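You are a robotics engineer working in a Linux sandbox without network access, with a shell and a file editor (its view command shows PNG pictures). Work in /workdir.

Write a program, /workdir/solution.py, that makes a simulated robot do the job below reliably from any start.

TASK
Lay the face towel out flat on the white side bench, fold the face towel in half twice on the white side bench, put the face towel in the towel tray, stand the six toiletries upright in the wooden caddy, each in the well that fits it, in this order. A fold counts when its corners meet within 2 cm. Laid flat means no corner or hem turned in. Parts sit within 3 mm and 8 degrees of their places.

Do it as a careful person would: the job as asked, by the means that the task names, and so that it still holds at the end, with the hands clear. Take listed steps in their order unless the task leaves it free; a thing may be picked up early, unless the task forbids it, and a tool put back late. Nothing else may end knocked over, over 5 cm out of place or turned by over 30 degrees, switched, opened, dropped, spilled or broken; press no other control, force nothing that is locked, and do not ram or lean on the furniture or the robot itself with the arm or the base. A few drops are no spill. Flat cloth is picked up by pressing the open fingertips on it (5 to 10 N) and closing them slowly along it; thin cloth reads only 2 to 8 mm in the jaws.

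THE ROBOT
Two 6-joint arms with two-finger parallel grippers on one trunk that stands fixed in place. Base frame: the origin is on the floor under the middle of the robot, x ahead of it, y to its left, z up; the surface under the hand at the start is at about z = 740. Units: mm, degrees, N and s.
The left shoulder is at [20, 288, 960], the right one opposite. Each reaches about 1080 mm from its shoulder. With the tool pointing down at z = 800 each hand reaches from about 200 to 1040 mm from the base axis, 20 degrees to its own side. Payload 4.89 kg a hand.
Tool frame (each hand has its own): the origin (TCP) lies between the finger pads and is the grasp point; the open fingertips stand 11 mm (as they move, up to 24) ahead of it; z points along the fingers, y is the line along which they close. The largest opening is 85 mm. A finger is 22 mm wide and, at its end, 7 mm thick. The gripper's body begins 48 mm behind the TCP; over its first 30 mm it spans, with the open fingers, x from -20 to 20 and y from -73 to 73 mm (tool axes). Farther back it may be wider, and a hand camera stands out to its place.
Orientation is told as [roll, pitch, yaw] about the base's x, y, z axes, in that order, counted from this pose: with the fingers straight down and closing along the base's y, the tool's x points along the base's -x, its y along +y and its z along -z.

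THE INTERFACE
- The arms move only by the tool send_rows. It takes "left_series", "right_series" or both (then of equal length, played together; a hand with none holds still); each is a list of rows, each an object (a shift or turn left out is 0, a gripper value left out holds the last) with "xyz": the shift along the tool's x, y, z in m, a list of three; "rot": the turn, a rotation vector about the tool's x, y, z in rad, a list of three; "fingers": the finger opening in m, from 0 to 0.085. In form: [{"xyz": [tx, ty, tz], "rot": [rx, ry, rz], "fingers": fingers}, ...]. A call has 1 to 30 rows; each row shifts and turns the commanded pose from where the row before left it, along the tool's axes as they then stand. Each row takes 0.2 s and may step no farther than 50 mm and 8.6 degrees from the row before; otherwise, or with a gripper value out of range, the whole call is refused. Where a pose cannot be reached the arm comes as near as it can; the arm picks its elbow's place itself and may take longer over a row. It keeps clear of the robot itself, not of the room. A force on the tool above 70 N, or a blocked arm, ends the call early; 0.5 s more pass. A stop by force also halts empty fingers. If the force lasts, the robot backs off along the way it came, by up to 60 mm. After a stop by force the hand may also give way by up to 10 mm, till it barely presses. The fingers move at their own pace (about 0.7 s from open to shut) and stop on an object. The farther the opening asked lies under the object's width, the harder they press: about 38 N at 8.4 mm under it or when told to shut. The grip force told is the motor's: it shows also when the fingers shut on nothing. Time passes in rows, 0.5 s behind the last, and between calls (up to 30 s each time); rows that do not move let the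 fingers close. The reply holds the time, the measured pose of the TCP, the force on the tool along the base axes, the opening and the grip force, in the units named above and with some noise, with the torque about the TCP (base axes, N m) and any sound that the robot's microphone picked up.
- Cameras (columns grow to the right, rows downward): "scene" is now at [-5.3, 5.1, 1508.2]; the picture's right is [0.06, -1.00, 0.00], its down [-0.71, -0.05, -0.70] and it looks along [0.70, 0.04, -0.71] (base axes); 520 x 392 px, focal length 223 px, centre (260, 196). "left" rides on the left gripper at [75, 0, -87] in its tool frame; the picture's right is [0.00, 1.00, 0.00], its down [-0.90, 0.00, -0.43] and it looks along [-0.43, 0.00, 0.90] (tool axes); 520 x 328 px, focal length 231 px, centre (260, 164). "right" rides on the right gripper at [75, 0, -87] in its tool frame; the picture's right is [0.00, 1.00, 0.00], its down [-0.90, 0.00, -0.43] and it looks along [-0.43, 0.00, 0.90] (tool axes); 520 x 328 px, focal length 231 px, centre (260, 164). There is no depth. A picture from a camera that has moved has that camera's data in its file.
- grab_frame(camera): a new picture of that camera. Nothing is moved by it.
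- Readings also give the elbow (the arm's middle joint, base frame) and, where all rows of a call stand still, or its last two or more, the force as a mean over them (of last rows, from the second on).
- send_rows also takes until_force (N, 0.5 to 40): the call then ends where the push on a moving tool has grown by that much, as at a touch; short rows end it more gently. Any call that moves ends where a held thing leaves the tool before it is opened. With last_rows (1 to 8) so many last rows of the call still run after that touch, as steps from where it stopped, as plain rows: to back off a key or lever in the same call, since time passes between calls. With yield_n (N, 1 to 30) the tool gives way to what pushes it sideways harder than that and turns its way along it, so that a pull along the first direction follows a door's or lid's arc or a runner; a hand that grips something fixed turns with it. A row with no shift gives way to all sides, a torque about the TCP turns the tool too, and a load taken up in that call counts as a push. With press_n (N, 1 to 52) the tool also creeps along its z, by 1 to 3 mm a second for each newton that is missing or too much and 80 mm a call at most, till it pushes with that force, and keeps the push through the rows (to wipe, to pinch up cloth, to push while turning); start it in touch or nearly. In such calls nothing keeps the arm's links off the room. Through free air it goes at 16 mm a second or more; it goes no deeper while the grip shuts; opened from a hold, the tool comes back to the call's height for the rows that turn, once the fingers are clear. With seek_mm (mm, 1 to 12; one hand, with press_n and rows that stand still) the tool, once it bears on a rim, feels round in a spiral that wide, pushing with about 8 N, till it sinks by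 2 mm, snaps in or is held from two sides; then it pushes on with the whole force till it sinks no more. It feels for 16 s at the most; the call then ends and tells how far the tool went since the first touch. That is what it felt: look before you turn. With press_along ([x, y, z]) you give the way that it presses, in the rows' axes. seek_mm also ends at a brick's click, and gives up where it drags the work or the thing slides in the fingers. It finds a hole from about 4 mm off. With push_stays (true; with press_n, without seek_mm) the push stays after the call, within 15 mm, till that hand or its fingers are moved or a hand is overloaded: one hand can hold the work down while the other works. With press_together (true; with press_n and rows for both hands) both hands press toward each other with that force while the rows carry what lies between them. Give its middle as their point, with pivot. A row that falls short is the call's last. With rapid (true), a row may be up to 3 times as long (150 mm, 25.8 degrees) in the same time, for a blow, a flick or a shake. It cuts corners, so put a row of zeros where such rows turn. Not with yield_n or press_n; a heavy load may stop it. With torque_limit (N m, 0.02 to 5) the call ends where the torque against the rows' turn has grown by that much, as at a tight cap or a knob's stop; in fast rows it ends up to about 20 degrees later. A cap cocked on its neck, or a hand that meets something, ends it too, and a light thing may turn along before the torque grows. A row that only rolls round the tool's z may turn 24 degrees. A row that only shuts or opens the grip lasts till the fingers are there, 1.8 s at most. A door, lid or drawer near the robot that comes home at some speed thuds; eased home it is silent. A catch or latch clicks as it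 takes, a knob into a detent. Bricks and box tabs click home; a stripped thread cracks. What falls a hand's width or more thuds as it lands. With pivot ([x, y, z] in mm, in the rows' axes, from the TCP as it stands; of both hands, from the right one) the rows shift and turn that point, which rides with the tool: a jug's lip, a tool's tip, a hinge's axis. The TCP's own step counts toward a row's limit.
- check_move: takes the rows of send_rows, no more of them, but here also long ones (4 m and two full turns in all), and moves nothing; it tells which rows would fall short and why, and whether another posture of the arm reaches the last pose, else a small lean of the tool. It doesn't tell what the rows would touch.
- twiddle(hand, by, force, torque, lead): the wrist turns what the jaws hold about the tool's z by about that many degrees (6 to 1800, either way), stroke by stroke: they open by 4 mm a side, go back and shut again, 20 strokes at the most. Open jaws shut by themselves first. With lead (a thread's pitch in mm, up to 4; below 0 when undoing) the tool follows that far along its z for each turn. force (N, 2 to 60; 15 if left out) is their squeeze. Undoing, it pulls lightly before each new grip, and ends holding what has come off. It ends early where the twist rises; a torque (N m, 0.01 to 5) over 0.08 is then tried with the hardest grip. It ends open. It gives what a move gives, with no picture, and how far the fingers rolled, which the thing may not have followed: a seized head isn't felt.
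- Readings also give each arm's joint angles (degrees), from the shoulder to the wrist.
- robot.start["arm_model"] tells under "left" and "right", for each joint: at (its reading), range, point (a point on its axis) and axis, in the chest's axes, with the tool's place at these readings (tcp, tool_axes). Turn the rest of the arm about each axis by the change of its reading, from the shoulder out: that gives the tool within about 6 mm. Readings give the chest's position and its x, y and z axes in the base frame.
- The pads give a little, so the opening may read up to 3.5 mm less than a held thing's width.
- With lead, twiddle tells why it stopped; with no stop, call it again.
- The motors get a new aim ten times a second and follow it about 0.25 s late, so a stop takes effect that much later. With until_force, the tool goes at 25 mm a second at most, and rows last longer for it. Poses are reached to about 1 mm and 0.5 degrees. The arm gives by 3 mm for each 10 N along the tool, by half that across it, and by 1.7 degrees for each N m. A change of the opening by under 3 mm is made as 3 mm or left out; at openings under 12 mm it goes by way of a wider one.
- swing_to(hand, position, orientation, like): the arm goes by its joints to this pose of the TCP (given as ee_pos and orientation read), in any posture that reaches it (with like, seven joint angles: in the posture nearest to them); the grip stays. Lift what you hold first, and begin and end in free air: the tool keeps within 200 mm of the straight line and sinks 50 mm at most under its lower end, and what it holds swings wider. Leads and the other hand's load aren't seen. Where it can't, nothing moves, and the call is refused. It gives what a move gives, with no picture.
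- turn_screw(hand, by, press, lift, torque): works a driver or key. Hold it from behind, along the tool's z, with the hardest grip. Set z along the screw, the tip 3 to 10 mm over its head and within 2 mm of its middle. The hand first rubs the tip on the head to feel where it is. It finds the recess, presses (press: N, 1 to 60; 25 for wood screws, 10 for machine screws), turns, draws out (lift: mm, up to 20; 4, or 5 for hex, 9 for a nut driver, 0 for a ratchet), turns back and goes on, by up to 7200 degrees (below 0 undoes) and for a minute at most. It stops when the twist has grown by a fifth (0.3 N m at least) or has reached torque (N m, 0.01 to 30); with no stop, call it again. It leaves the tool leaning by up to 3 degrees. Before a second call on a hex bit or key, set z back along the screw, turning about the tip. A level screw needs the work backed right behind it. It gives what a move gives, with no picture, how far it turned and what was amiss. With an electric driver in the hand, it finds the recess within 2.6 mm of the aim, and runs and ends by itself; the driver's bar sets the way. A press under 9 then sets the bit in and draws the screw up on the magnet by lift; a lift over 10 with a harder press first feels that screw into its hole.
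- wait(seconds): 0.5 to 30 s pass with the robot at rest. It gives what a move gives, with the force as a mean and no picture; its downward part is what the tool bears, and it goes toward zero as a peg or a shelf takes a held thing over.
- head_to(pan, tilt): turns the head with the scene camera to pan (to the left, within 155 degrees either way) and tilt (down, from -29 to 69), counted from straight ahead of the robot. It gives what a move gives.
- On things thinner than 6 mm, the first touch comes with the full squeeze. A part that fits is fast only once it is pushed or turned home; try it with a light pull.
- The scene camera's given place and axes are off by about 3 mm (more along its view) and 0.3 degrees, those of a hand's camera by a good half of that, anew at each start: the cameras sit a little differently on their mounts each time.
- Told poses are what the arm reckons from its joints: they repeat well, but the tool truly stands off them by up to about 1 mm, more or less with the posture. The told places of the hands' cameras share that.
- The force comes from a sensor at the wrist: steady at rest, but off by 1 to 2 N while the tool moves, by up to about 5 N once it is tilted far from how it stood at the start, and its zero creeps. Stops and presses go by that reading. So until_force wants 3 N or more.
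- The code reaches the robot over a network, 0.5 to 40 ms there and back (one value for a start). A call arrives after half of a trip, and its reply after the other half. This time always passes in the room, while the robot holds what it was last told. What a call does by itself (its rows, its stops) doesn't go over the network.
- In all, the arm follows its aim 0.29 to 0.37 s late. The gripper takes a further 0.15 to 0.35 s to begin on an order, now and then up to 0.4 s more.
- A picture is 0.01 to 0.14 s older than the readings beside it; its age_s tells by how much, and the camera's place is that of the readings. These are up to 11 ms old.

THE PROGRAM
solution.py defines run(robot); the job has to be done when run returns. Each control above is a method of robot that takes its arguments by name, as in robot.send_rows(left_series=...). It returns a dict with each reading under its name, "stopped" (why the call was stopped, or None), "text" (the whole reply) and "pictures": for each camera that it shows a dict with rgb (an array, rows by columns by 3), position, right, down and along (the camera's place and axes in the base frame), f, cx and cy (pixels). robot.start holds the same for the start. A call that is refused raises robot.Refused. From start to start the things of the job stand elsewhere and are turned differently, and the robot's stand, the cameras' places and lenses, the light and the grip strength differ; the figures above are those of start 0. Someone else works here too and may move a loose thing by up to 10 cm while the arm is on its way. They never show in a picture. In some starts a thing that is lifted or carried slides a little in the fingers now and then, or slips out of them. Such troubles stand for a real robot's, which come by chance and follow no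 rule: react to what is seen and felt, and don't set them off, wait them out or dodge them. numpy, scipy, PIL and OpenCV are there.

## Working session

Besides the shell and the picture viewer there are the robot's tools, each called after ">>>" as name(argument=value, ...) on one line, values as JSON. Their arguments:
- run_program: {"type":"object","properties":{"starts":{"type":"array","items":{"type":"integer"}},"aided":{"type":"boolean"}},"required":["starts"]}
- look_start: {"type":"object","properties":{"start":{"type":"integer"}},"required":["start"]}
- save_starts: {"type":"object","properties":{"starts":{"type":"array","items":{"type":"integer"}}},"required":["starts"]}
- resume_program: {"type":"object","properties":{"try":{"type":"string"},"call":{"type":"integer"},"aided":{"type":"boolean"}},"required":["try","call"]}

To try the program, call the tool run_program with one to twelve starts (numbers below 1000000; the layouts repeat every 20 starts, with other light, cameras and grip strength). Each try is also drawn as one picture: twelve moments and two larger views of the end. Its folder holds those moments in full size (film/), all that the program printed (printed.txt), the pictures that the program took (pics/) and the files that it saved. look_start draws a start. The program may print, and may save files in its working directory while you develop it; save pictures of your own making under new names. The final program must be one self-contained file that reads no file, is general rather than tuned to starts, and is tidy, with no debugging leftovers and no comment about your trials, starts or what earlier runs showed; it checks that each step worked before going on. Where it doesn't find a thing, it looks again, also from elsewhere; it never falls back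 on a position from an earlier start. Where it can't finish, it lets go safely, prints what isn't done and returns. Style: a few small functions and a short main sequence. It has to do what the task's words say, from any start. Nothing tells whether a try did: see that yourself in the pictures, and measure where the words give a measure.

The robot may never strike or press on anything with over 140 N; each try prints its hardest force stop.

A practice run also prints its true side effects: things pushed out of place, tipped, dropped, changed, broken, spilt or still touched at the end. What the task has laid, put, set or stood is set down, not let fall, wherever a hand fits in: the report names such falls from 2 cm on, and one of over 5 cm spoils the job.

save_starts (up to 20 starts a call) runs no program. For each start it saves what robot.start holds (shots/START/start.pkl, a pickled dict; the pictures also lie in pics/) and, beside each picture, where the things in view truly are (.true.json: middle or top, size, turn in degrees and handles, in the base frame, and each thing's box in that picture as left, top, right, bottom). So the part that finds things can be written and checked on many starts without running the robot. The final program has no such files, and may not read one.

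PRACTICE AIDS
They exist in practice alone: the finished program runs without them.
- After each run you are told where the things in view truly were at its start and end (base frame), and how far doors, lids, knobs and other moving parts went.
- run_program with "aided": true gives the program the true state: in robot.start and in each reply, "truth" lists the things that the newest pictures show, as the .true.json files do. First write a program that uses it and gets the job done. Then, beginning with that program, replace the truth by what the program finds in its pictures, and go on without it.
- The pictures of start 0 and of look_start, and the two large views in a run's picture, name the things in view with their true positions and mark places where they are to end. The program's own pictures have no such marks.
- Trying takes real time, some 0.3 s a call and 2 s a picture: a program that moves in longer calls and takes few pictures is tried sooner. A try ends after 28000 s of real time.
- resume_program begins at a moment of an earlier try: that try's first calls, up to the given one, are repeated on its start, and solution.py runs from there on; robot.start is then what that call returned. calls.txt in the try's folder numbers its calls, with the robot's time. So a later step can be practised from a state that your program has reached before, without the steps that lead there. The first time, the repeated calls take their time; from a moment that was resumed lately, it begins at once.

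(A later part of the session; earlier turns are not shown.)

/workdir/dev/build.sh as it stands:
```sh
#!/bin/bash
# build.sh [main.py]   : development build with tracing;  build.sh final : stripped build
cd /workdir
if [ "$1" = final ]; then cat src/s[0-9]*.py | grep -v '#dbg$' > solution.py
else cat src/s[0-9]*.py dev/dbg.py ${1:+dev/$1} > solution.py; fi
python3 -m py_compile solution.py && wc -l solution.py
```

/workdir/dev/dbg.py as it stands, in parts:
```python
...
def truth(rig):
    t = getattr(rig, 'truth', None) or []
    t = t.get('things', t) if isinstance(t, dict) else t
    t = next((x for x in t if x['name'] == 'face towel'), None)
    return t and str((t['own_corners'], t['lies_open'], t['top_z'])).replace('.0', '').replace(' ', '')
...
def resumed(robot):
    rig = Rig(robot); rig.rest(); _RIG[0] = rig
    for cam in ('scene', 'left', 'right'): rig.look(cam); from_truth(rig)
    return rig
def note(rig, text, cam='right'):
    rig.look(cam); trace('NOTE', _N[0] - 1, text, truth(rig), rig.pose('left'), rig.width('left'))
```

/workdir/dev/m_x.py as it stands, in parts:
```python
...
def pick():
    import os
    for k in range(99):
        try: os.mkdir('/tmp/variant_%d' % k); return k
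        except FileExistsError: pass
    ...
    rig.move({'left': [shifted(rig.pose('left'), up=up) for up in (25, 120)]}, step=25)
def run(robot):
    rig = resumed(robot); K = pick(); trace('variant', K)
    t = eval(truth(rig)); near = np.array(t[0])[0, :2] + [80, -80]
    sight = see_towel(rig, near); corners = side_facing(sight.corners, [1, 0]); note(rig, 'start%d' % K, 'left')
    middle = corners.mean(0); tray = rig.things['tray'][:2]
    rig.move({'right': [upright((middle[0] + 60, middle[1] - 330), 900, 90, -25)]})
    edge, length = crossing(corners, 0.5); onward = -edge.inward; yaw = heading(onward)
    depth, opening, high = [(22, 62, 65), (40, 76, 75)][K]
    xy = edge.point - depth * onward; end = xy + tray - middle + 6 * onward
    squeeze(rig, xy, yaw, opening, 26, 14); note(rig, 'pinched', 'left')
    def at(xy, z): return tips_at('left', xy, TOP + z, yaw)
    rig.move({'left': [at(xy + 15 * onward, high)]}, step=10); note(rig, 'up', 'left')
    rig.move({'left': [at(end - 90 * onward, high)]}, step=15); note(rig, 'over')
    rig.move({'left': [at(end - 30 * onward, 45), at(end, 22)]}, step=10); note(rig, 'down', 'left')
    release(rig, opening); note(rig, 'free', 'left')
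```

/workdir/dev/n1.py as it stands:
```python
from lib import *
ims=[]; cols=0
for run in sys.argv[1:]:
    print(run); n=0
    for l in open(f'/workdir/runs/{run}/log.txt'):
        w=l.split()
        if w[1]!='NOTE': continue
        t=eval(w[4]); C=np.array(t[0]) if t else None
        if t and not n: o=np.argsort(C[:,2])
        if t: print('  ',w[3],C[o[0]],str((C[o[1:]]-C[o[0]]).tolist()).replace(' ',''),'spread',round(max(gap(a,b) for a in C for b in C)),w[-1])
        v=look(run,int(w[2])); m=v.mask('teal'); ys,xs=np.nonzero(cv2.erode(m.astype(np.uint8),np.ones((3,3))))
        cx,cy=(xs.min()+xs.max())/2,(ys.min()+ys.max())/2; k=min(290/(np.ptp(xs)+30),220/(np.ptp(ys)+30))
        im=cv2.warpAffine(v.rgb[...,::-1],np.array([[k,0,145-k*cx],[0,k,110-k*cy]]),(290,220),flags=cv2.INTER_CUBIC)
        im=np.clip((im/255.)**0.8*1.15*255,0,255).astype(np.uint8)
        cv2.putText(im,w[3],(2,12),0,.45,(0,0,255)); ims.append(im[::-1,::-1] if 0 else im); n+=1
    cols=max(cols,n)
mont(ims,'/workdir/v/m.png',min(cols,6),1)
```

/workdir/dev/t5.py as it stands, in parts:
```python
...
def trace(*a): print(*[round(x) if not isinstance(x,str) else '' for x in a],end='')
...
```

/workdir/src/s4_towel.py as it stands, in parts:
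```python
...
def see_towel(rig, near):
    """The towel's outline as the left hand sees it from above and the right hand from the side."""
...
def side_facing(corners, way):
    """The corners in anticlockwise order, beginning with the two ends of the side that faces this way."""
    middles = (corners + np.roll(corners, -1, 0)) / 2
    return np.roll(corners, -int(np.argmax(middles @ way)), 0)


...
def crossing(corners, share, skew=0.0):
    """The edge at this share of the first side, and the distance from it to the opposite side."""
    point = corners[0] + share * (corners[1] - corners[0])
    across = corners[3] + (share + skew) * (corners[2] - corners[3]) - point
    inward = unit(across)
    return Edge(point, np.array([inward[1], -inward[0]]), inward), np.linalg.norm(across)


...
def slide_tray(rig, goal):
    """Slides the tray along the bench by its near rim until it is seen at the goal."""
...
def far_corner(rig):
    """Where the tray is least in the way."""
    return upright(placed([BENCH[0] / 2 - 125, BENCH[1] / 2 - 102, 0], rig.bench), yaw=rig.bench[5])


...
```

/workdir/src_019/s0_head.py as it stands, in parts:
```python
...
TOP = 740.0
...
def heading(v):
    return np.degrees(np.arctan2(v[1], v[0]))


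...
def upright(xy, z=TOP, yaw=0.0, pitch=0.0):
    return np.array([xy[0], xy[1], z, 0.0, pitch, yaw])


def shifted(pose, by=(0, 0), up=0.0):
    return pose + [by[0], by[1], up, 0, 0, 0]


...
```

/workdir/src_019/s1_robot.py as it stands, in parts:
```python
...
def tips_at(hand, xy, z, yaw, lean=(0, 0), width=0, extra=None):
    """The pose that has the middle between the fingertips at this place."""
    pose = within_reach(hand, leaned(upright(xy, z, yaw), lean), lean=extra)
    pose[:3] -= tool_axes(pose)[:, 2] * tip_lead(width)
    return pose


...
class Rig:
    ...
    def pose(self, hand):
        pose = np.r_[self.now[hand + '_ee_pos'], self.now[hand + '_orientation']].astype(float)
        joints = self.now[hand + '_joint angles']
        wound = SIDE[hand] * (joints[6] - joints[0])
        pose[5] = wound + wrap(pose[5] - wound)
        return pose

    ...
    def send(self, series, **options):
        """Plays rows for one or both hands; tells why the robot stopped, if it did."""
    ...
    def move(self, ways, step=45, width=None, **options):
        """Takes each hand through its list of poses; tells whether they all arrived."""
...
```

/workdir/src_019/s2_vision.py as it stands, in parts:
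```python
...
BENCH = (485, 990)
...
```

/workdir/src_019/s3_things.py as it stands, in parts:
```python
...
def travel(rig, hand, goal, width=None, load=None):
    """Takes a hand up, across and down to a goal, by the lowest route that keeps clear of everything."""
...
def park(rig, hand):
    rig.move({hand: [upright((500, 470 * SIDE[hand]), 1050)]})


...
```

>>> run_program(starts=[3,5,8,11,12,17], aided=true)

```text
start 3: the program ran to its end; ended at 917 s after 555 calls; force stops 0; side effects: none; picture: runs/034_start3/film.png
truly, at the start (base frame, mm): face towel middle [696.0, 48.0, 763.0], its own corners [[782.0, 131.0, 745.0], [707.0, 14.0, 744.0], [763.0, 14.0, 758.0], [584.0, 152.0, 743.0]], 24% lying open; towel tray top [715.0, 317.0, 744.0], turned -93.0 degrees; wooden caddy middle [845.0, -333.0, 751.0], turned 69.0 degrees; toner bottle middle [554.0, -411.0, 782.0], turned 21.0 degrees; face oil bottle middle [548.0, -347.0, 777.0], turned -160.0 degrees; mask brush middle [714.0, -237.0, 779.0], turned -75.0 degrees; mask jar middle [673.0, -420.0, 758.0], turned 98.0 degrees; wrapped face soap middle [665.0, -162.0, 759.0], turned 151.0 degrees; balm stick middle [576.0, -176.0, 767.0], turned 95.0 degrees; towel tray middle [715.0, 317.0, 751.0], turned -93.0 degrees; pink pyjama shorts middle [621.0, -566.0, 781.0], its own corners (two of the hem, then the upper outer ends) [[577.0, -551.0, 745.0], [585.0, -662.0, 746.0], [698.0, -666.0, 745.0], [721.0, -537.0, 747.0]], the middle of its top edge [649.0, -632.0, 745.0], 17% lying open; washing basket middle [625.0, -586.0, 780.0], turned -90.0 degrees; light switch rocker middle [985.0, 350.0, 1143.0], turned to 7.0 degrees (shut -7.0, open 7.0)
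truly, at the end (base frame, mm): face towel middle [843.0, 201.0, 758.0], its own corners [[760.0, 269.0, 756.0], [768.0, 269.0, 768.0], [751.0, 256.0, 747.0], [761.0, 268.0, 750.0]], 26% lying open; white side bench top [747.0, 40.0, 740.0], turned 90.0 degrees; towel tray top [867.0, 201.0, 744.0], turned -78.0 degrees; wooden caddy middle [845.0, -333.0, 751.0], turned 69.0 degrees; toner bottle middle [554.0, -411.0, 782.0], turned 21.0 degrees; face oil bottle middle [548.0, -347.0, 777.0], turned -160.0 degrees; mask brush middle [714.0, -237.0, 779.0], turned -75.0 degrees; mask jar middle [673.0, -420.0, 758.0], turned 98.0 degrees; wrapped face soap middle [665.0, -162.0, 759.0], turned 151.0 degrees; balm stick middle [576.0, -176.0, 767.0], turned 95.0 degrees; light switch rocker middle [985.0, 350.0, 1143.0], turned to 7.0 degrees (shut -7.0, open 7.0); towel tray middle [867.0, 201.0, 751.0], turned -78.0 degrees
truly, parts that move: light switch rocker turns from -7 (shut) to 7 (open) degrees: 7 at the start, 7 to 7 on the way, 7 at the end; door lever turns from 0 (shut) to 40 (open) degrees: -0 at the start, -0 to -0 on the way, -0 at the end
enough

start 5: the program ran to its end; ended at 918 s after 554 calls; force stops 0; side effects: none; picture: runs/034_start5/film.png
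truly, at the start (base frame, mm): face towel middle [722.0, 146.0, 764.0], its own corners [[765.0, 256.0, 743.0], [738.0, 124.0, 742.0], [797.0, 161.0, 753.0], [582.0, 192.0, 743.0]], 23% lying open; white side bench top [797.0, 90.0, 740.0], turned 90.0 degrees; towel tray top [852.0, 427.0, 744.0], turned -95.0 degrees; wooden caddy middle [861.0, -177.0, 751.0], turned 47.0 degrees; toner bottle middle [629.0, -190.0, 782.0], turned 90.0 degrees; face oil bottle middle [668.0, -247.0, 777.0], turned -163.0 degrees; mask brush middle [893.0, -328.0, 779.0], turned 154.0 degrees; mask jar middle [729.0, -344.0, 758.0], turned 43.0 degrees; wrapped face soap middle [604.0, -323.0, 759.0], turned 164.0 degrees; balm stick middle [618.0, -380.0, 767.0], turned 48.0 degrees; pink pyjama shorts middle [671.0, -516.0, 781.0], its own corners (two of the hem, then the upper outer ends) [[627.0, -501.0, 745.0], [635.0, -612.0, 746.0], [748.0, -616.0, 745.0], [770.0, -487.0, 747.0]], the middle of its top edge [699.0, -582.0, 745.0], 17% lying open; washing basket middle [675.0, -536.0, 780.0], turned -90.0 degrees
truly, at the end (base frame, mm): face towel middle [766.0, 108.0, 745.0], its own corners [[857.0, 317.0, 747.0], [759.0, 24.0, 743.0], [712.0, -99.0, 743.0], [573.0, 183.0, 748.0]], 80% lying open; white side bench top [797.0, 90.0, 740.0], turned 90.0 degrees; towel tray top [916.0, 480.0, 744.0], turned -90.0 degrees; wooden caddy middle [861.0, -177.0, 751.0], turned 47.0 degrees; toner bottle middle [629.0, -190.0, 782.0], turned 90.0 degrees; face oil bottle middle [668.0, -247.0, 777.0], turned -163.0 degrees; mask brush middle [893.0, -328.0, 779.0], turned 154.0 degrees; mask jar middle [729.0, -344.0, 758.0], turned 43.0 degrees; wrapped face soap middle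 [604.0, -323.0, 759.0], turned 164.0 degrees; balm stick middle [618.0, -380.0, 767.0], turned 48.0 degrees; light switch rocker middle [1036.0, 400.0, 1143.0], turned to 7.0 degrees (shut -7.0, open 7.0)
truly, parts that move: light switch rocker turns from -7 (shut) to 7 (open) degrees: 7 at the start, 7 to 7 on the way, 7 at the end; door lever turns from 0 (shut) to 40 (open) degrees: -0 at the start, -0 to -0 on the way, -0 at the end; brown carton left wall turns from 90 (shut) to 0 (open) degrees: 2 at the start, 2 to 2 on the way, 2 at the end
enough

start 8: the program ran to its end; ended at 947 s after 566 calls; force stops 0; side effects: none; picture: runs/034_start8/film.png
truly, at the start (base frame, mm): face towel middle [775.0, 135.0, 766.0], its own corners [[825.0, 199.0, 778.0], [783.0, 115.0, 743.0], [836.0, 153.0, 764.0], [658.0, 213.0, 744.0]], 23% lying open; white side bench top [798.0, 90.0, 740.0], turned 90.0 degrees; towel tray top [718.0, 363.0, 744.0], turned -86.0 degrees; wooden caddy middle [902.0, -191.0, 751.0], turned 33.0 degrees; toner bottle middle [655.0, -235.0, 782.0], turned 24.0 degrees; face oil bottle middle [752.0, -140.0, 777.0], turned 67.0 degrees; mask brush middle [595.0, -255.0, 779.0], turned -64.0 degrees; mask jar middle [658.0, -133.0, 758.0], turned -148.0 degrees; wrapped face soap middle [729.0, -235.0, 759.0], turned -87.0 degrees; balm stick middle [588.0, -201.0, 767.0], turned 93.0 degrees; towel tray middle [718.0, 363.0, 751.0], turned -86.0 degrees; pink pyjama shorts middle [671.0, -516.0, 781.0], its own corners (two of the hem, then the upper outer ends) [[627.0, -501.0, 745.0], [635.0, -612.0, 746.0], [748.0, -616.0, 745.0], [770.0, -487.0, 747.0]], the middle of its top edge [699.0, -582.0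, 745.0], 17% lying open
truly, at the end (base frame, mm): face towel middle [839.0, 238.0, 765.0], its own corners [[703.0, 178.0, 746.0], [707.0, 196.0, 755.0], [817.0, 310.0, 747.0], [819.0, 303.0, 753.0]], 26% lying open; white side bench top [798.0, 90.0, 740.0], turned 90.0 degrees; towel tray top [872.0, 236.0, 744.0], turned -85.0 degrees; wooden caddy middle [902.0, -191.0, 751.0], turned 33.0 degrees; toner bottle middle [655.0, -235.0, 782.0], turned 24.0 degrees; face oil bottle middle [752.0, -140.0, 777.0], turned 67.0 degrees; mask brush middle [595.0, -255.0, 779.0], turned -64.0 degrees; mask jar middle [658.0, -133.0, 758.0], turned -148.0 degrees; wrapped face soap middle [729.0, -235.0, 759.0], turned -87.0 degrees; balm stick middle [588.0, -201.0, 767.0], turned 93.0 degrees; light switch rocker middle [1036.0, 400.0, 1143.0], turned to 7.0 degrees (shut -7.0, open 7.0); towel tray middle [872.0, 236.0, 751.0], turned -85.0 degrees
truly, parts that move: light switch rocker turns from -7 (shut) to 7 (open) degrees: 7 at the start, 7 to 7 on the way, 7 at the end; door lever turns from 0 (shut) to 40 (open) degrees: -0 at the start, -0 to -0 on the way, -0 at the end
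enough

start 11: the program ran to its end; ended at 913 s after 519 calls; force stops 0; side effects: none; picture: runs/034_start11/film.png
truly, at the start (base frame, mm): face towel middle [734.0, 58.0, 762.0], its own corners [[822.0, 133.0, 745.0], [743.0, 24.0, 744.0], [796.0, 15.0, 752.0], [632.0, 171.0, 743.0]], 24% lying open; white side bench top [748.0, -10.0, 740.0], turned 90.0 degrees; towel tray top [727.0, 327.0, 744.0], turned -80.0 degrees; wooden caddy middle [870.0, -234.0, 751.0], turned -125.0 degrees; toner bottle middle [601.0, -328.0, 782.0], turned -152.0 degrees; face oil bottle middle [555.0, -250.0, 777.0], turned 180.0 degrees; mask brush middle [650.0, -476.0, 779.0], turned -81.0 degrees; mask jar middle [764.0, -440.0, 758.0], turned -153.0 degrees; wrapped face soap middle [713.0, -275.0, 759.0], turned 115.0 degrees; balm stick middle [704.0, -214.0, 767.0], turned 77.0 degrees; towel tray middle [727.0, 327.0, 751.0], turned -80.0 degrees; pink pyjama shorts middle [621.0, -616.0, 781.0], its own corners (two of the hem, then the upper outer ends) [[577.0, -601.0, 745.0], [585.0, -712.0, 746.0], [698.0, -716.0, 745.0], [721.0, -587.0, 747.0]], the middle of its top edge [650.0, -682.0, 745.0], 17% lying open; washing basket middle [625.0, -636.0, 780.0], turned -90.0 degrees
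truly, at the end (base frame, mm): face towel middle [737.0, 57.0, 746.0], its own corners [[675.0, -85.0, 743.0], [570.0, 147.0, 743.0], [765.0, 256.0, 743.0], [691.0, -46.0, 748.0]], 64% lying open; white side bench top [748.0, -10.0, 740.0], turned 90.0 degrees; towel tray top [864.0, 381.0, 744.0], turned -90.0 degrees; wooden caddy middle [870.0, -234.0, 751.0], turned -125.0 degrees; toner bottle middle [601.0, -328.0, 782.0], turned -152.0 degrees; face oil bottle middle [555.0, -250.0, 777.0], turned 180.0 degrees; mask brush middle [650.0, -476.0, 779.0], turned -81.0 degrees; mask jar middle [764.0, -440.0, 758.0], turned -153.0 degrees; wrapped face soap middle [713.0, -275.0, 759.0], turned 115.0 degrees; balm stick middle [704.0, -214.0, 767.0], turned 77.0 degrees; light switch rocker middle [985.0, 300.0, 1143.0], turned to 7.0 degrees (shut -7.0, open 7.0)
truly, parts that move: door lever turns from 0 (shut) to 40 (open) degrees: -0 at the start, -0 to -0 on the way, -0 at the end; light switch rocker turns from -7 (shut) to 7 (open) degrees: 7 at the start, 7 to 7 on the way, 7 at the end
enough

start 12: the program ran to its end; ended at 928 s after 543 calls; force stops 0; side effects: none; picture: runs/034_start12/film.png
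truly, at the start (base frame, mm): face towel middle [768.0, 145.0, 763.0], its own corners [[858.0, 218.0, 745.0], [775.0, 111.0, 744.0], [831.0, 105.0, 747.0], [665.0, 258.0, 743.0]], 23% lying open; white side bench top [797.0, 90.0, 740.0], turned 90.0 degrees; towel tray top [847.0, 381.0, 744.0], turned -87.0 degrees; wooden caddy middle [830.0, -196.0, 751.0], turned -175.0 degrees; toner bottle middle [594.0, -240.0, 782.0], turned -134.0 degrees; face oil bottle middle [736.0, -307.0, 777.0], turned 25.0 degrees; mask brush middle [659.0, -232.0, 779.0], turned -125.0 degrees; mask jar middle [869.0, -315.0, 758.0], turned 54.0 degrees; wrapped face soap middle [647.0, -148.0, 759.0], turned 82.0 degrees; balm stick middle [642.0, -359.0, 767.0], turned 41.0 degrees; towel tray middle [847.0, 381.0, 751.0], turned -87.0 degrees; pink pyjama shorts middle [671.0, -516.0, 781.0], its own corners (two of the hem, then the upper outer ends) [[627.0, -501.0, 745.0], [635.0, -612.0, 746.0], [748.0, -616.0, 745.0], [770.0, -487.0, 747.0]], the middle of its top edge [699.0, -582.0, 745.0], 17% lying open; washing basket middle [675.0, -536.0, 780.0], turned -90.0 degrees
truly, at the end (base frame, mm): face towel middle [726.0, 96.0, 744.0], its own corners [[570.0, -10.0, 759.0], [823.0, 56.0, 749.0], [887.0, 247.0, 747.0], [570.0, 249.0, 743.0]], 88% lying open; white side bench top [797.0, 90.0, 740.0], turned 90.0 degrees; towel tray top [911.0, 489.0, 744.0], turned -90.0 degrees; wooden caddy middle [830.0, -196.0, 751.0], turned -175.0 degrees; toner bottle middle [594.0, -240.0, 782.0], turned -134.0 degrees; face oil bottle middle [736.0, -307.0, 777.0], turned 25.0 degrees; mask brush middle [659.0, -232.0, 779.0], turned -125.0 degrees; mask jar middle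 [869.0, -315.0, 758.0], turned 54.0 degrees; wrapped face soap middle [647.0, -148.0, 759.0], turned 82.0 degrees; balm stick middle [642.0, -359.0, 767.0], turned 41.0 degrees; light switch rocker middle [1036.0, 400.0, 1143.0], turned to 7.0 degrees (shut -7.0, open 7.0)
truly, parts that move: light switch rocker turns from -7 (shut) to 7 (open) degrees: 7 at the start, 7 to 7 on the way, 7 at the end; door lever turns from 0 (shut) to 40 (open) degrees: -0 at the start, -0 to -0 on the way, -0 at the end
enough

start 17: the program ran to its end; ended at 1708 s after 1025 calls; force stops 0; side effects: none; picture: runs/034_start17/film.png
truly, at the start (base frame, mm): face towel middle [743.0, 132.0, 764.0], its own corners [[825.0, 162.0, 745.0], [747.0, 110.0, 743.0], [808.0, 108.0, 769.0], [649.0, 248.0, 744.0]], 22% lying open; white side bench top [797.0, 90.0, 740.0], turned 90.0 degrees; towel tray top [814.0, 394.0, 744.0], turned -64.0 degrees; wooden caddy middle [903.0, -137.0, 751.0], turned -150.0 degrees; toner bottle middle [677.0, -150.0, 782.0], turned -148.0 degrees; face oil bottle middle [659.0, -361.0, 777.0], turned 102.0 degrees; mask brush middle [598.0, -128.0, 779.0], turned 133.0 degrees; mask jar middle [724.0, -230.0, 758.0], turned -33.0 degrees; wrapped face soap middle [610.0, -227.0, 759.0], turned -50.0 degrees; balm stick middle [856.0, -289.0, 767.0], turned 136.0 degrees; towel tray middle [814.0, 394.0, 751.0], turned -64.0 degrees; pink pyjama shorts middle [671.0, -516.0, 781.0], its own corners (two of the hem, then the upper outer ends) [[627.0, -501.0, 745.0], [635.0, -612.0, 746.0], [748.0, -616.0, 745.0], [770.0, -487.0, 747.0]], the middle of its top edge [699.0, -582.0, 745.0], 17% lying open; washing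 basket middle [675.0, -536.0, 780.0], turned -90.0 degrees
truly, at the end (base frame, mm): face towel middle [751.0, 155.0, 743.0], its own corners [[583.0, 293.0, 743.0], [878.0, 328.0, 743.0], [929.0, 27.0, 743.0], [615.0, -22.0, 743.0]], 99% lying open; white side bench top [797.0, 90.0, 740.0], turned 90.0 degrees; wooden caddy middle [903.0, -137.0, 751.0], turned -150.0 degrees; toner bottle middle [677.0, -150.0, 782.0], turned -148.0 degrees; face oil bottle middle [659.0, -361.0, 777.0], turned 102.0 degrees; mask brush middle [598.0, -128.0, 779.0], turned 133.0 degrees; mask jar middle [724.0, -230.0, 758.0], turned -33.0 degrees; wrapped face soap middle [610.0, -227.0, 759.0], turned -50.0 degrees; balm stick middle [856.0, -289.0, 767.0], turned 136.0 degrees; towel tray middle [909.0, 482.0, 751.0], turned -90.0 degrees; light switch rocker middle [1036.0, 400.0, 1143.0], turned to 7.0 degrees (shut -7.0, open 7.0)
truly, parts that move: light switch rocker turns from -7 (shut) to 7 (open) degrees: 7 at the start, 7 to 7 on the way, 7 at the end; door lever turns from 0 (shut) to 40 (open) degrees: -0 at the start, -0 to -0 on the way, -0 at the end
the towel is not folded in the tray
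```

```bash
cd /workdir/dev; python3 t7.py 0 '034*'
```

```text
11 0.24:0 0.68:0 1:1 0.52:2 0.26:3 0.26:0 0.38:0 0.59:0 0.61:0 0.62:0 0.63:0 0.64:0! 0.64:0! 0.64:0! 0.64:0! 0.64:0! 0.64:0! 0.64:0! 0.64:0! 0.64:0! 0.64:0! 0.64:0! 0.64:0! 0.64:0! 0.64:0! 0.64:0! 0.64:0! 0.64:0! 0.64:0! 0.64:0
   0 1 -> 2 [320,157,330,156] 7.7 w [4.8, 4.8] e -0.50,0.00,4.0,4.5 L(8, 7, 7) R(1, 14, 6)
   0 2 -> 3 [165,157,163,165] 2.8 w [6.4] e 0.00,5.5 [[8,7,6],[6,12,13],[6,11,18]] spread 13
   0 3 -> 0 [150,180,165,159] 16.8 w [12.0] e 1.5 [[18,13,3],[19,17,9],[19,15,15]] spread 25
12 0.23:0 0.68:0 1:1 0.52:2 0.27:3 0.23:0 0.31:0! 0.3:0 0.39:0 0.99:1 0.51:2 0.26:3 0.28:0! 0.28:0! 0.28:0! 0.28:0! 0.28:0! 0.28:0! 0.28:0! 0.29:0! 0.29:0! 0.29:0! 0.29:0! 0.29:0 0.39:0 0.58:0 0.88:0
   1 1 -> 2 [322,158,321,154] 4.7 w [3.1, 4.0] e -4.5,-5.5,6.5,10.0 L(2, -1, 6) R(-1, 12, 6)
   1 2 -> 3 [163,156,166,166] 3.8 w [6.8] e 0.50,5.5 [[2,-2,6],[2,15,12],[2,9,19]] spread 17
   1 3 -> 0 [137,130,171,171] 9.8 w [18.3] e 3.0 [[13,26,7],[-12,-41,21],[10,20,23]] spread 72
   0 1 -> 2 [323,151,324,159] 5.8 w [3.1, 4.3] e -5.0,-9.5,6.0,8.0 L(-2, 2, 6) R(-12, 11, 3)
   0 2 -> 3 [162,152,166,160] 4.8 w [6.8] e 0.00,6.0 [[-2,2,6],[-1,13,13],[6,13,18]] spread 14
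   0 3 -> 0 [151,193,159,167] 20.9 w [13.6] e 5.0 [[53,31,2],[52,40,6],[54,39,12]] spread 67
17 0.22:0 0.71:0 1:1 0.52:2 0.27:3 0.26:4 0.38:0 0.5:0 0.85:0 0.87:0 1:1 1:1 1:1 1:1 1:1 1:1 1:1 1:1 1:1 1:1 1:1 1:1 1:1 1:1 1:1 1:1 1:1 1:1 1:1 1:1 1:1 1:1 1:1 1:1 1:1 1:1 1:1 1:1 0.99:1 1:1 1:1 1:1 0.99:1 0.99:1 0.99:1 1:1 1:1 1:1 0.99:1 0.99:1 0.99:1 0.99:1 1:1 1:1 1:1 1:1 1:1 0.99:1 0.99:1 0.99:1
   1 1 -> 2 [322,158,320,159] 6.2 w [3.6, 6.5] e 0.00,0.00,10.0,5.5 L(2, -1, 6) R(-1, 7, 6)
   1 2 -> 3 [160,155,168,162] 3.3 w [12.8] e 2.0,3.5 [[2,0,5],[-1,3,11],[6,-8,17]] spread 13
   1 3 -> 4 [150,170,171,161] 11.2 w [18.4] e 5.0 [[13,6,5],[13,10,11],[11,-3,17]] spread 16
   0 1 -> 1 [310,316,316,317] 5.7 w [4.3] e -5.5 L(310, 20, 1) R(0, 0, 0)
   1 1 -> 1 [311,315,317,318] 6.0 w [4.3] e -1.5 L(0, 0, 0) R(0, 0, 0)
   0 1 -> 1 [313,313,317,318] 5.5 w [4.3] e -0.50 L(0, 0, 0) R(0, 0, 0)
   1 1 -> 1 [313,313,316,319] 5.7 w [4.3] e -1.0 L(0, 0, 0) R(0, 0, 0)
   0 1 -> 1 [313,312,317,319] 5.7 w [4.8] e -0.50 L(0, 0, 0) R(0, 0, 0)
   1 1 -> 1 [315,311,316,319] 5.7 w [4.8] e 0.00 L(0, 0, 0) R(0, 0, 0)
   0 1 -> 1 [315,311,316,319] 5.7 w [4.8] e 0.00 L(0, 0, 0) R(0, 0, 0)
   1 1 -> 1 [315,311,316,319] 5.9 w [4.8] e 0.50 L(0, 0, 0) R(0, 0, 0)
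   0 1 -> 1 [315,311,316,320] 5.6 w [4.8] e -1.0 L(0, 0, 0) R(0, 0, 0)
   1 1 -> 1 [316,311,316,319] 5.7 w [4.8] e -0.50 L(0, 0, 0) R(0, 0, 0)
   0 1 -> 1 [314,311,316,319] 5.7 w [4.8] e 0.00 L(0, 0, 0) R(0, 0, 0)
   1 1 -> 1 [315,313,316,319] 5.6 w [4.8] e -0.50 L(0, 0, 0) R(0, 0, 0)
   0 1 -> 1 [315,312,316,319] 5.4 w [5.5] e -1.0 L(0, 0, 0) R(0, 0, 0)
   1 1 -> 1 [315,310,316,319] 5.5 w [5.2] e 0.00 L(0, 0, 0) R(0, 0, 0)
   0 1 -> 1 [316,312,316,319] 5.7 w [4.8] e 0.00 L(0, 0, 0) R(0, 0, 0)
   1 1 -> 1 [316,311,316,319] 5.5 w [4.8] e -1.5 L(0, 0, 0) R(0, 0, 0)
   0 1 -> 1 [316,311,316,319] 5.4 w [4.8] e -0.50 L(0, 0, 0) R(0, 0, 0)
   1 1 -> 1 [317,311,316,319] 5.3 w [4.8] e -0.50 L(0, 0, 0) R(0, 0, 0)
   0 1 -> 1 [315,312,316,319] 5.4 w [4.8] e 0.00 L(0, 0, 0) R(0, 0, 0)
   1 1 -> 1 [316,311,316,319] 5.7 w [4.8] e -1.5 L(0, 0, 0) R(0, 0, 0)
   0 1 -> 1 [315,311,316,319] 5.5 w [4.8] e -0.50 L(0, 0, 0) R(0, 0, 0)
   1 1 -> 1 [317,310,316,319] 5.6 w [4.8] e -1.0 L(0, 0, 0) R(0, 0, 0)
   0 1 -> 1 [316,311,317,319] 5.3 w [5.5] e -0.50 L(0, 0, 0) R(0, 0, 0)
   1 1 -> 1 [315,310,316,319] 6.0 w [4.8] e 0.00 L(0, 0, 0) R(0, 0, 0)
   0 1 -> 1 [316,309,316,320] 5.5 w [5.5] e -0.50 L(0, 0, 0) R(0, 0, 0)
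   1 1 -> 1 [316,308,316,320] 5.5 w [4.8] e 0.50 L(0, 0, 0) R(0, 0, 0)
   0 1 -> 1 [316,308,316,320] 5.5 w [4.8] e 0.00 L(0, 0, 0) R(0, 0, 0)
   1 1 -> 1 [316,307,317,319] 5.5 w [6.0] e 0.50 L(0, 0, 0) R(0, 0, 0)
   0 1 -> 1 [317,308,316,319] 6.0 w [4.8] e 1.0 L(0, 0, 0) R(0, 0, 0)
   1 1 -> 1 [317,307,316,319] 5.8 w [4.8] e 0.50 L(0, 0, 0) R(0, 0, 0)
   0 1 -> 1 [316,307,316,320] 5.6 w [5.2] e 0.50 L(0, 0, 0) R(0, 0, 0)
   1 1 -> 1 [316,306,317,319] 6.1 w [4.8] e 1.5 L(0, 0, 0) R(0, 0, 0)
   0 1 -> 1 [315,306,317,320] 5.4 w [6.0] e 0.50 L(0, 0, 0) R(0, 0, 0)
   1 1 -> 1 [315,306,317,320] 5.6 w [4.8] e 0.50 L(0, 0, 0) R(0, 0, 0)
   0 1 -> 1 [316,307,316,320] 5.2 w [6.0] e 0.50 L(0, 0, 0) R(0, 0, 0)
   1 1 -> 1 [316,307,317,320] 5.4 w [4.8] e 0.00 L(0, 0, 0) R(0, 0, 0)
   0 1 -> 1 [316,306,317,320] 5.5 w [5.2] e 1.5 L(0, 0, 0) R(0, 0, 0)
   1 1 -> 1 [317,306,316,319] 6.0 w [4.8] e 1.0 L(0, 0, 0) R(0, 0, 0)
   0 1 -> 1 [316,306,316,320] 5.5 w [4.8] e 0.50 L(0, 0, 0) R(0, 0, 0)
   1 1 -> 1 [317,306,316,320] 5.6 w [6.0] e 1.0 L(0, 0, 0) R(0, 0, 0)
   0 1 -> 1 [316,305,317,319] 5.9 w [4.8] e 1.0 L(0, 0, 0) R(0, 0, 0)
   1 1 -> 1 [316,307,317,319] 5.9 w [4.8] e 0.50 L(0, 0, 0) R(0, 0, 0)
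   0 1 -> 1 [316,306,317,319] 5.9 w [5.2] e 1.0 L(0, 0, 0) R(0, 0, 0)
   1 1 -> 1 [317,306,317,319] 5.5 w [4.8] e 0.50 L(0, 0, 0) R(0, 0, 0)
   0 1 -> 1 [316,305,316,320] 5.2 w [4.8] e 0.50 L(0, 0, 0) R(0, 0, 0)
   1 1 -> 1 [317,306,317,319] 5.9 w [6.0] e 0.00 L(0, 0, 0) R(0, 0, 0)
   0 1 -> 1 [316,305,317,319] 5.8 w [4.8] e 1.5 L(0, 0, 0) R(0, 0, 0)
   1 1 -> 1 [316,305,317,319] 5.8 w [4.8] e 1.0 L(0, 0, 0) R(0, 0, 0)
   0 1 -> 1 [317,306,317,319] 5.9 w [4.8] e 1.5 L(0, 0, 0) R(0, 0, 0)
3 0.24:0 0.98:0 1:1 0.52:2 0.27:3 0.26:4 0.35:0 0.98:1 0.52:2 0.27:3 0.25:0 0.35:0 0.58:0! 0.58:0! 0.59:0! 0.55:0! 0.56:0 0.32:0 0.46:0! 0.47:0 1:1 0.52:2 0.27:3 0.26:4
   0 1 -> 2 [323,154,322,157] 3.0 w [4.0, 4.5] e -3.0,1.5,6.5,7.5 L(-2, 0, 15) R(-2, 6, 6)
   0 2 -> 3 [163,155,164,161] 3.2 w [6.4] e 2.0,3.0 [[-6,0,8],[-7,4,14],[-4,-1,21]] spread 8
   0 3 -> 4 [146,166,169,152] 7.8 w [14.1] e 6.5 [[11,9,8],[14,14,13],[13,3,21]] spread 20
   1 1 -> 2 [317,153,329,159] 7.4 w [4.0, 4.5] e 1.5,-4.5,7.0,2.0 L(2, 3, 12) R(-5, 10, 14)
   1 2 -> 3 [164,158,165,159] 3.9 w [6.4] e 2.5,3.0 [[0,4,5],[-6,13,10],[0,10,22]] spread 14
   1 3 -> 0 [147,145,168,167] 6.6 w [15.7] e 7.5 [[5,14,3],[15,9,4],[7,13,18]] spread 17
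   0 1 -> 2 [321,155,325,158] 4.7 w [4.0, 4.8] e -1.0,-3.5,7.0,4.0 L(4, 7, 2) R(-8, 13, 19)
   0 2 -> 3 [164,157,163,158] 3.7 w [9.6] e 3.0,3.5 [[4,6,2],[2,4,8],[8,2,24]] spread 8
   0 3 -> 4 [150,166,166,164] 10.9 w [17.6] e 5.5 [[10,12,3],[9,13,9],[17,13,21]] spread 21
5 0.23:0 0.89:0 1:1 0.51:0 0.35:0 0.55:0 1:1 0.52:2 0.27:3 0.25:0 0.38:0! 0.36:0! 0.35:0! 0.34:0 0.42:0 0.42:0 0.79:0! 0.79:0! 0.79:0! 0.79:0! 0.79:0! 0.79:0! 0.79:0! 0.79:0! 0.79:0! 0.79:0! 0.79:0! 0.8:0
   1 1 -> 0 [321,161,328,155] 10.7 w [4.8, 3.2] e -1.0,-1.0,6.0,5.5 L(8, 9, 6) R(0, 14, 5)
   0 1 -> 2 [322,158,319,153] 5.7 w [3.6, 3.2] e -3.0,-1.0,8.5,2.5 L(4, 2, 5) R(-3, 8, 14)
   0 2 -> 3 [156,156,170,160] 4.0 w [9.2] e 1.0,6.0 [[4,2,5],[8,10,7],[7,1,20]] spread 13
   0 3 -> 0 [136,161,169,163] 9.2 w [13.6] e 2.5 [[4,8,0],[-20,-23,1],[0,1,19]] spread 39
8 0.23:0 0.94:0 1:1 0.52:2 0.27:3 0.27:0 0.29:0 0.38:0 0.41:0 0.99:0 1:1 0.51:2 0.26:3 0.27:0 0.31:0 0.97:1 0.51:0 0.39:0 1:1 0.52:2 0.27:3 0.26:0
   0 1 -> 2 [323,161,316,153] 5.2 w [3.2, 6.8] e 1.0,-1.0,6.0,1.0 L(7, 1, 5) R(-6, 10, 5)
   0 2 -> 3 [162,155,161,165] 2.8 w [8.4] e -0.50,5.0 [[7,1,5],[1,6,13],[6,4,19]] spread 8
   0 3 -> 0 [155,183,169,162] 19.5 w [13.7] e 5.5 [[-24,-16,2],[2,6,8],[9,1,13]] spread 37
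   1 1 -> 2 [321,157,317,157] 6.1 w [6.5, 6.8] e -1.0,1.5,6.5,3.5 L(-2, 2, 5) R(-1, 8, 6)
   1 2 -> 3 [160,160,167,161] 4.6 w [10.4] e 0.00,4.0 [[-2,1,6],[-5,8,11],[-6,2,18]] spread 9
   1 3 -> 0 [144,198,170,160] 23.8 w [11.2] e 6.0 [[30,14,5],[35,26,11],[32,20,18]] spread 44
   0 1 -> 0 [323,155,313,156] 9.5 w [4.8, 4.0] e 1.0,6.0,2.5,-8.0 L(3, 5, 5) R(-3, 5, 16)
   1 1 -> 2 [323,155,316,157] 3.6 w [4.0, 5.1] e -2.0,0.50,6.5,2.0 L(3, -6, 21) R(-4, 7, 4)
   1 2 -> 3 [162,157,166,159] 5.3 w [8.7] e 0.00,4.5 [[-4,-4,12],[1,5,16],[0,-5,23]] spread 10
   1 3 -> 0 [122,207,119,291] 22.1 w [10.1] e 6.0 [[114,132,1],[116,125,7],[4,18,9]] spread 174
```

```bash
cd /workdir; python3 - <<'E'
s=open('dev/m_x.py').read()
a=s.index("def run(robot):")
s=s[:a]+'''def run(robot):
    rig = resumed(robot); K = pick(); trace('variant', K)
    t = eval(truth(rig)); near = np.array(t[0])[0, :2] + [80, -80]
    sight = see_towel(rig, near); middle = sight.corners.mean(0); note(rig, 'start%d' % K, 'left')
    park(rig, 'right')
    slide_tray(rig, far_corner(rig))
    front = rig.bench[0] - BENCH[0] / 2
    slide_tray(rig, upright((front + 125, 500)))
    goal = np.array([front + 125, 500 - 112 - 40 - 80])
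    skew = heading(-crossing(side_facing(sight.corners, [1, 0]), 0.5)[0].inward)
    travel(rig, 'left', tips_at('left', middle, TOP + 60, -90 + skew, width=85), 85)
    rig.move({'left': [tips_at('left', middle, TOP + 24, -90 + skew, width=85)]}, step=15)
    rig.send({'left': [{}] * 6}, press_n=6); note(rig, 'pressed', 'left')
    p = rig.pose('left'); z = p[2]
    rig.move({'left': [upright(goal - [0, 30], z, -90), upright(goal - [0, 30], z, 90), upright(goal, z, 90)]}, step=15, press_n=6); note(rig, 'turned', 'left')
    rig.move({'left': [shifted(rig.pose('left'), up=80)]})
    sight = see_towel(rig, goal); note(rig, 'seen', 'left')
'''
open('dev/m_x.py','w').write(s)
E
rm -rf /tmp/variant_*; dev/build.sh m_x.py
```

```text
1318 solution.py
```

>>> resume_program(try="019_start2", call=154, aided=true)

```text
start 2: the program ran to its end; ended at 316 s after 46 calls; force stops 0; side effects: none; picture: runs/035_start2/film.png
truly, at the start (base frame, mm): face towel middle [673.0, 178.0, 763.0], its own corners [[779.0, 213.0, 745.0], [672.0, 140.0, 742.0], [728.0, 100.0, 743.0], [589.0, 313.0, 743.0]], 25% lying open; white side bench top [748.0, 140.0, 740.0], turned 90.0 degrees; towel tray top [778.0, 455.0, 744.0], turned -93.0 degrees; wooden caddy middle [822.0, -114.0, 751.0], turned -1.0 degrees; toner bottle middle [638.0, -86.0, 782.0], turned 65.0 degrees; face oil bottle middle [556.0, -306.0, 777.0], turned 68.0 degrees; mask brush middle [609.0, -277.0, 779.0], turned -56.0 degrees; mask jar middle [659.0, -193.0, 758.0], turned -21.0 degrees; wrapped face soap middle [884.0, -232.0, 759.0], turned -162.0 degrees; balm stick middle [538.0, -173.0, 767.0], turned 66.0 degrees; pink pyjama shorts middle [621.0, -466.0, 781.0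], its own corners (two of the hem, then the upper outer ends) [[577.0, -451.0, 745.0], [585.0, -562.0, 746.0], [698.0, -566.0, 745.0], [720.0, -437.0, 747.0]], the middle of its top edge [649.0, -532.0, 745.0], 17% lying open; towel tray middle [778.0, 455.0, 751.0], turned -93.0 degrees; washing basket middle [625.0, -486.0, 780.0], turned -90.0 degrees
truly, at the end (base frame, mm): face towel middle [633.0, 265.0, 752.0], its own corners [[705.0, 189.0, 748.0], [696.0, 182.0, 755.0], [703.0, 195.0, 762.0], [700.0, 185.0, 744.0]], 26% lying open; white side bench top [748.0, 140.0, 740.0], turned 90.0 degrees; towel tray top [629.0, 500.0, 744.0], turned -90.0 degrees; wooden caddy middle [822.0, -114.0, 751.0], turned -1.0 degrees; toner bottle middle [638.0, -86.0, 782.0], turned 65.0 degrees; face oil bottle middle [556.0, -306.0, 777.0], turned 68.0 degrees; mask brush middle [609.0, -277.0, 779.0], turned -56.0 degrees; mask jar middle [659.0, -193.0, 758.0], turned -21.0 degrees; wrapped face soap middle [884.0, -232.0, 759.0], turned -162.0 degrees; balm stick middle [538.0, -173.0, 767.0], turned 66.0 degrees; light switch rocker middle [986.0, 450.0, 1143.0], turned to 7.0 degrees (shut -7.0, open 7.0); towel tray middle [629.0, 500.0, 751.0], turned -90.0 degrees
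truly, parts that move: door lever turns from 0 (shut) to 40 (open) degrees: -0 at the start, -0 to -0 on the way, -0 at the end; light switch rocker turns from -7 (shut) to 7 (open) degrees: 7 at the start, 7 to 7 on the way, 7 at the end
```

```bash
cd /workdir/dev; python3 n1.py 035_start2; tail -2 ../runs/035_start2/calls.txt; grep -E "move" ../runs/035_start2/log.txt | tail -5
```

```text
035_start2
   start0 [523 338 743] [[-4,-3,5],[8,6,12],[5,-5,18]] spread 15 85.2
   pressed [523 338 743] [[-4,-3,5],[7,5,12],[4,-7,19]] spread 14 85.2
   turned [699 185 744] [[5,4,4],[-3,-2,12],[3,11,18]] spread 14 85.6
   seen [700 185 744] [[5,4,4],[-4,-3,11],[3,10,18]] spread 15 85.2
199 315.1 s grab_frame
200 315.5 s grab_frame
300/63 move None l[601,261,811,0.00,0.00,-93.1] l[0.82,-0.17,-0.13]
301/65 move None l[601,261,775,0.00,0.00,-93.1] l[-0.78,-0.47,0.37]
309/106 move None l[630,268,766,0.00,0.00,90.0] l[0.90,-0.70,-1.6]
310/112 move None l[631,267,845,0.00,0.00,90.2] l[-0.90,1.2,-3.3]
314/115 move None l[670,268,1090,0.00,10.0,0.00] r[670,-52.0,1090,0.00,10.0,0.00] l[-0.69,0.10,0.50] r[0.01,-0.30,0.50]
```

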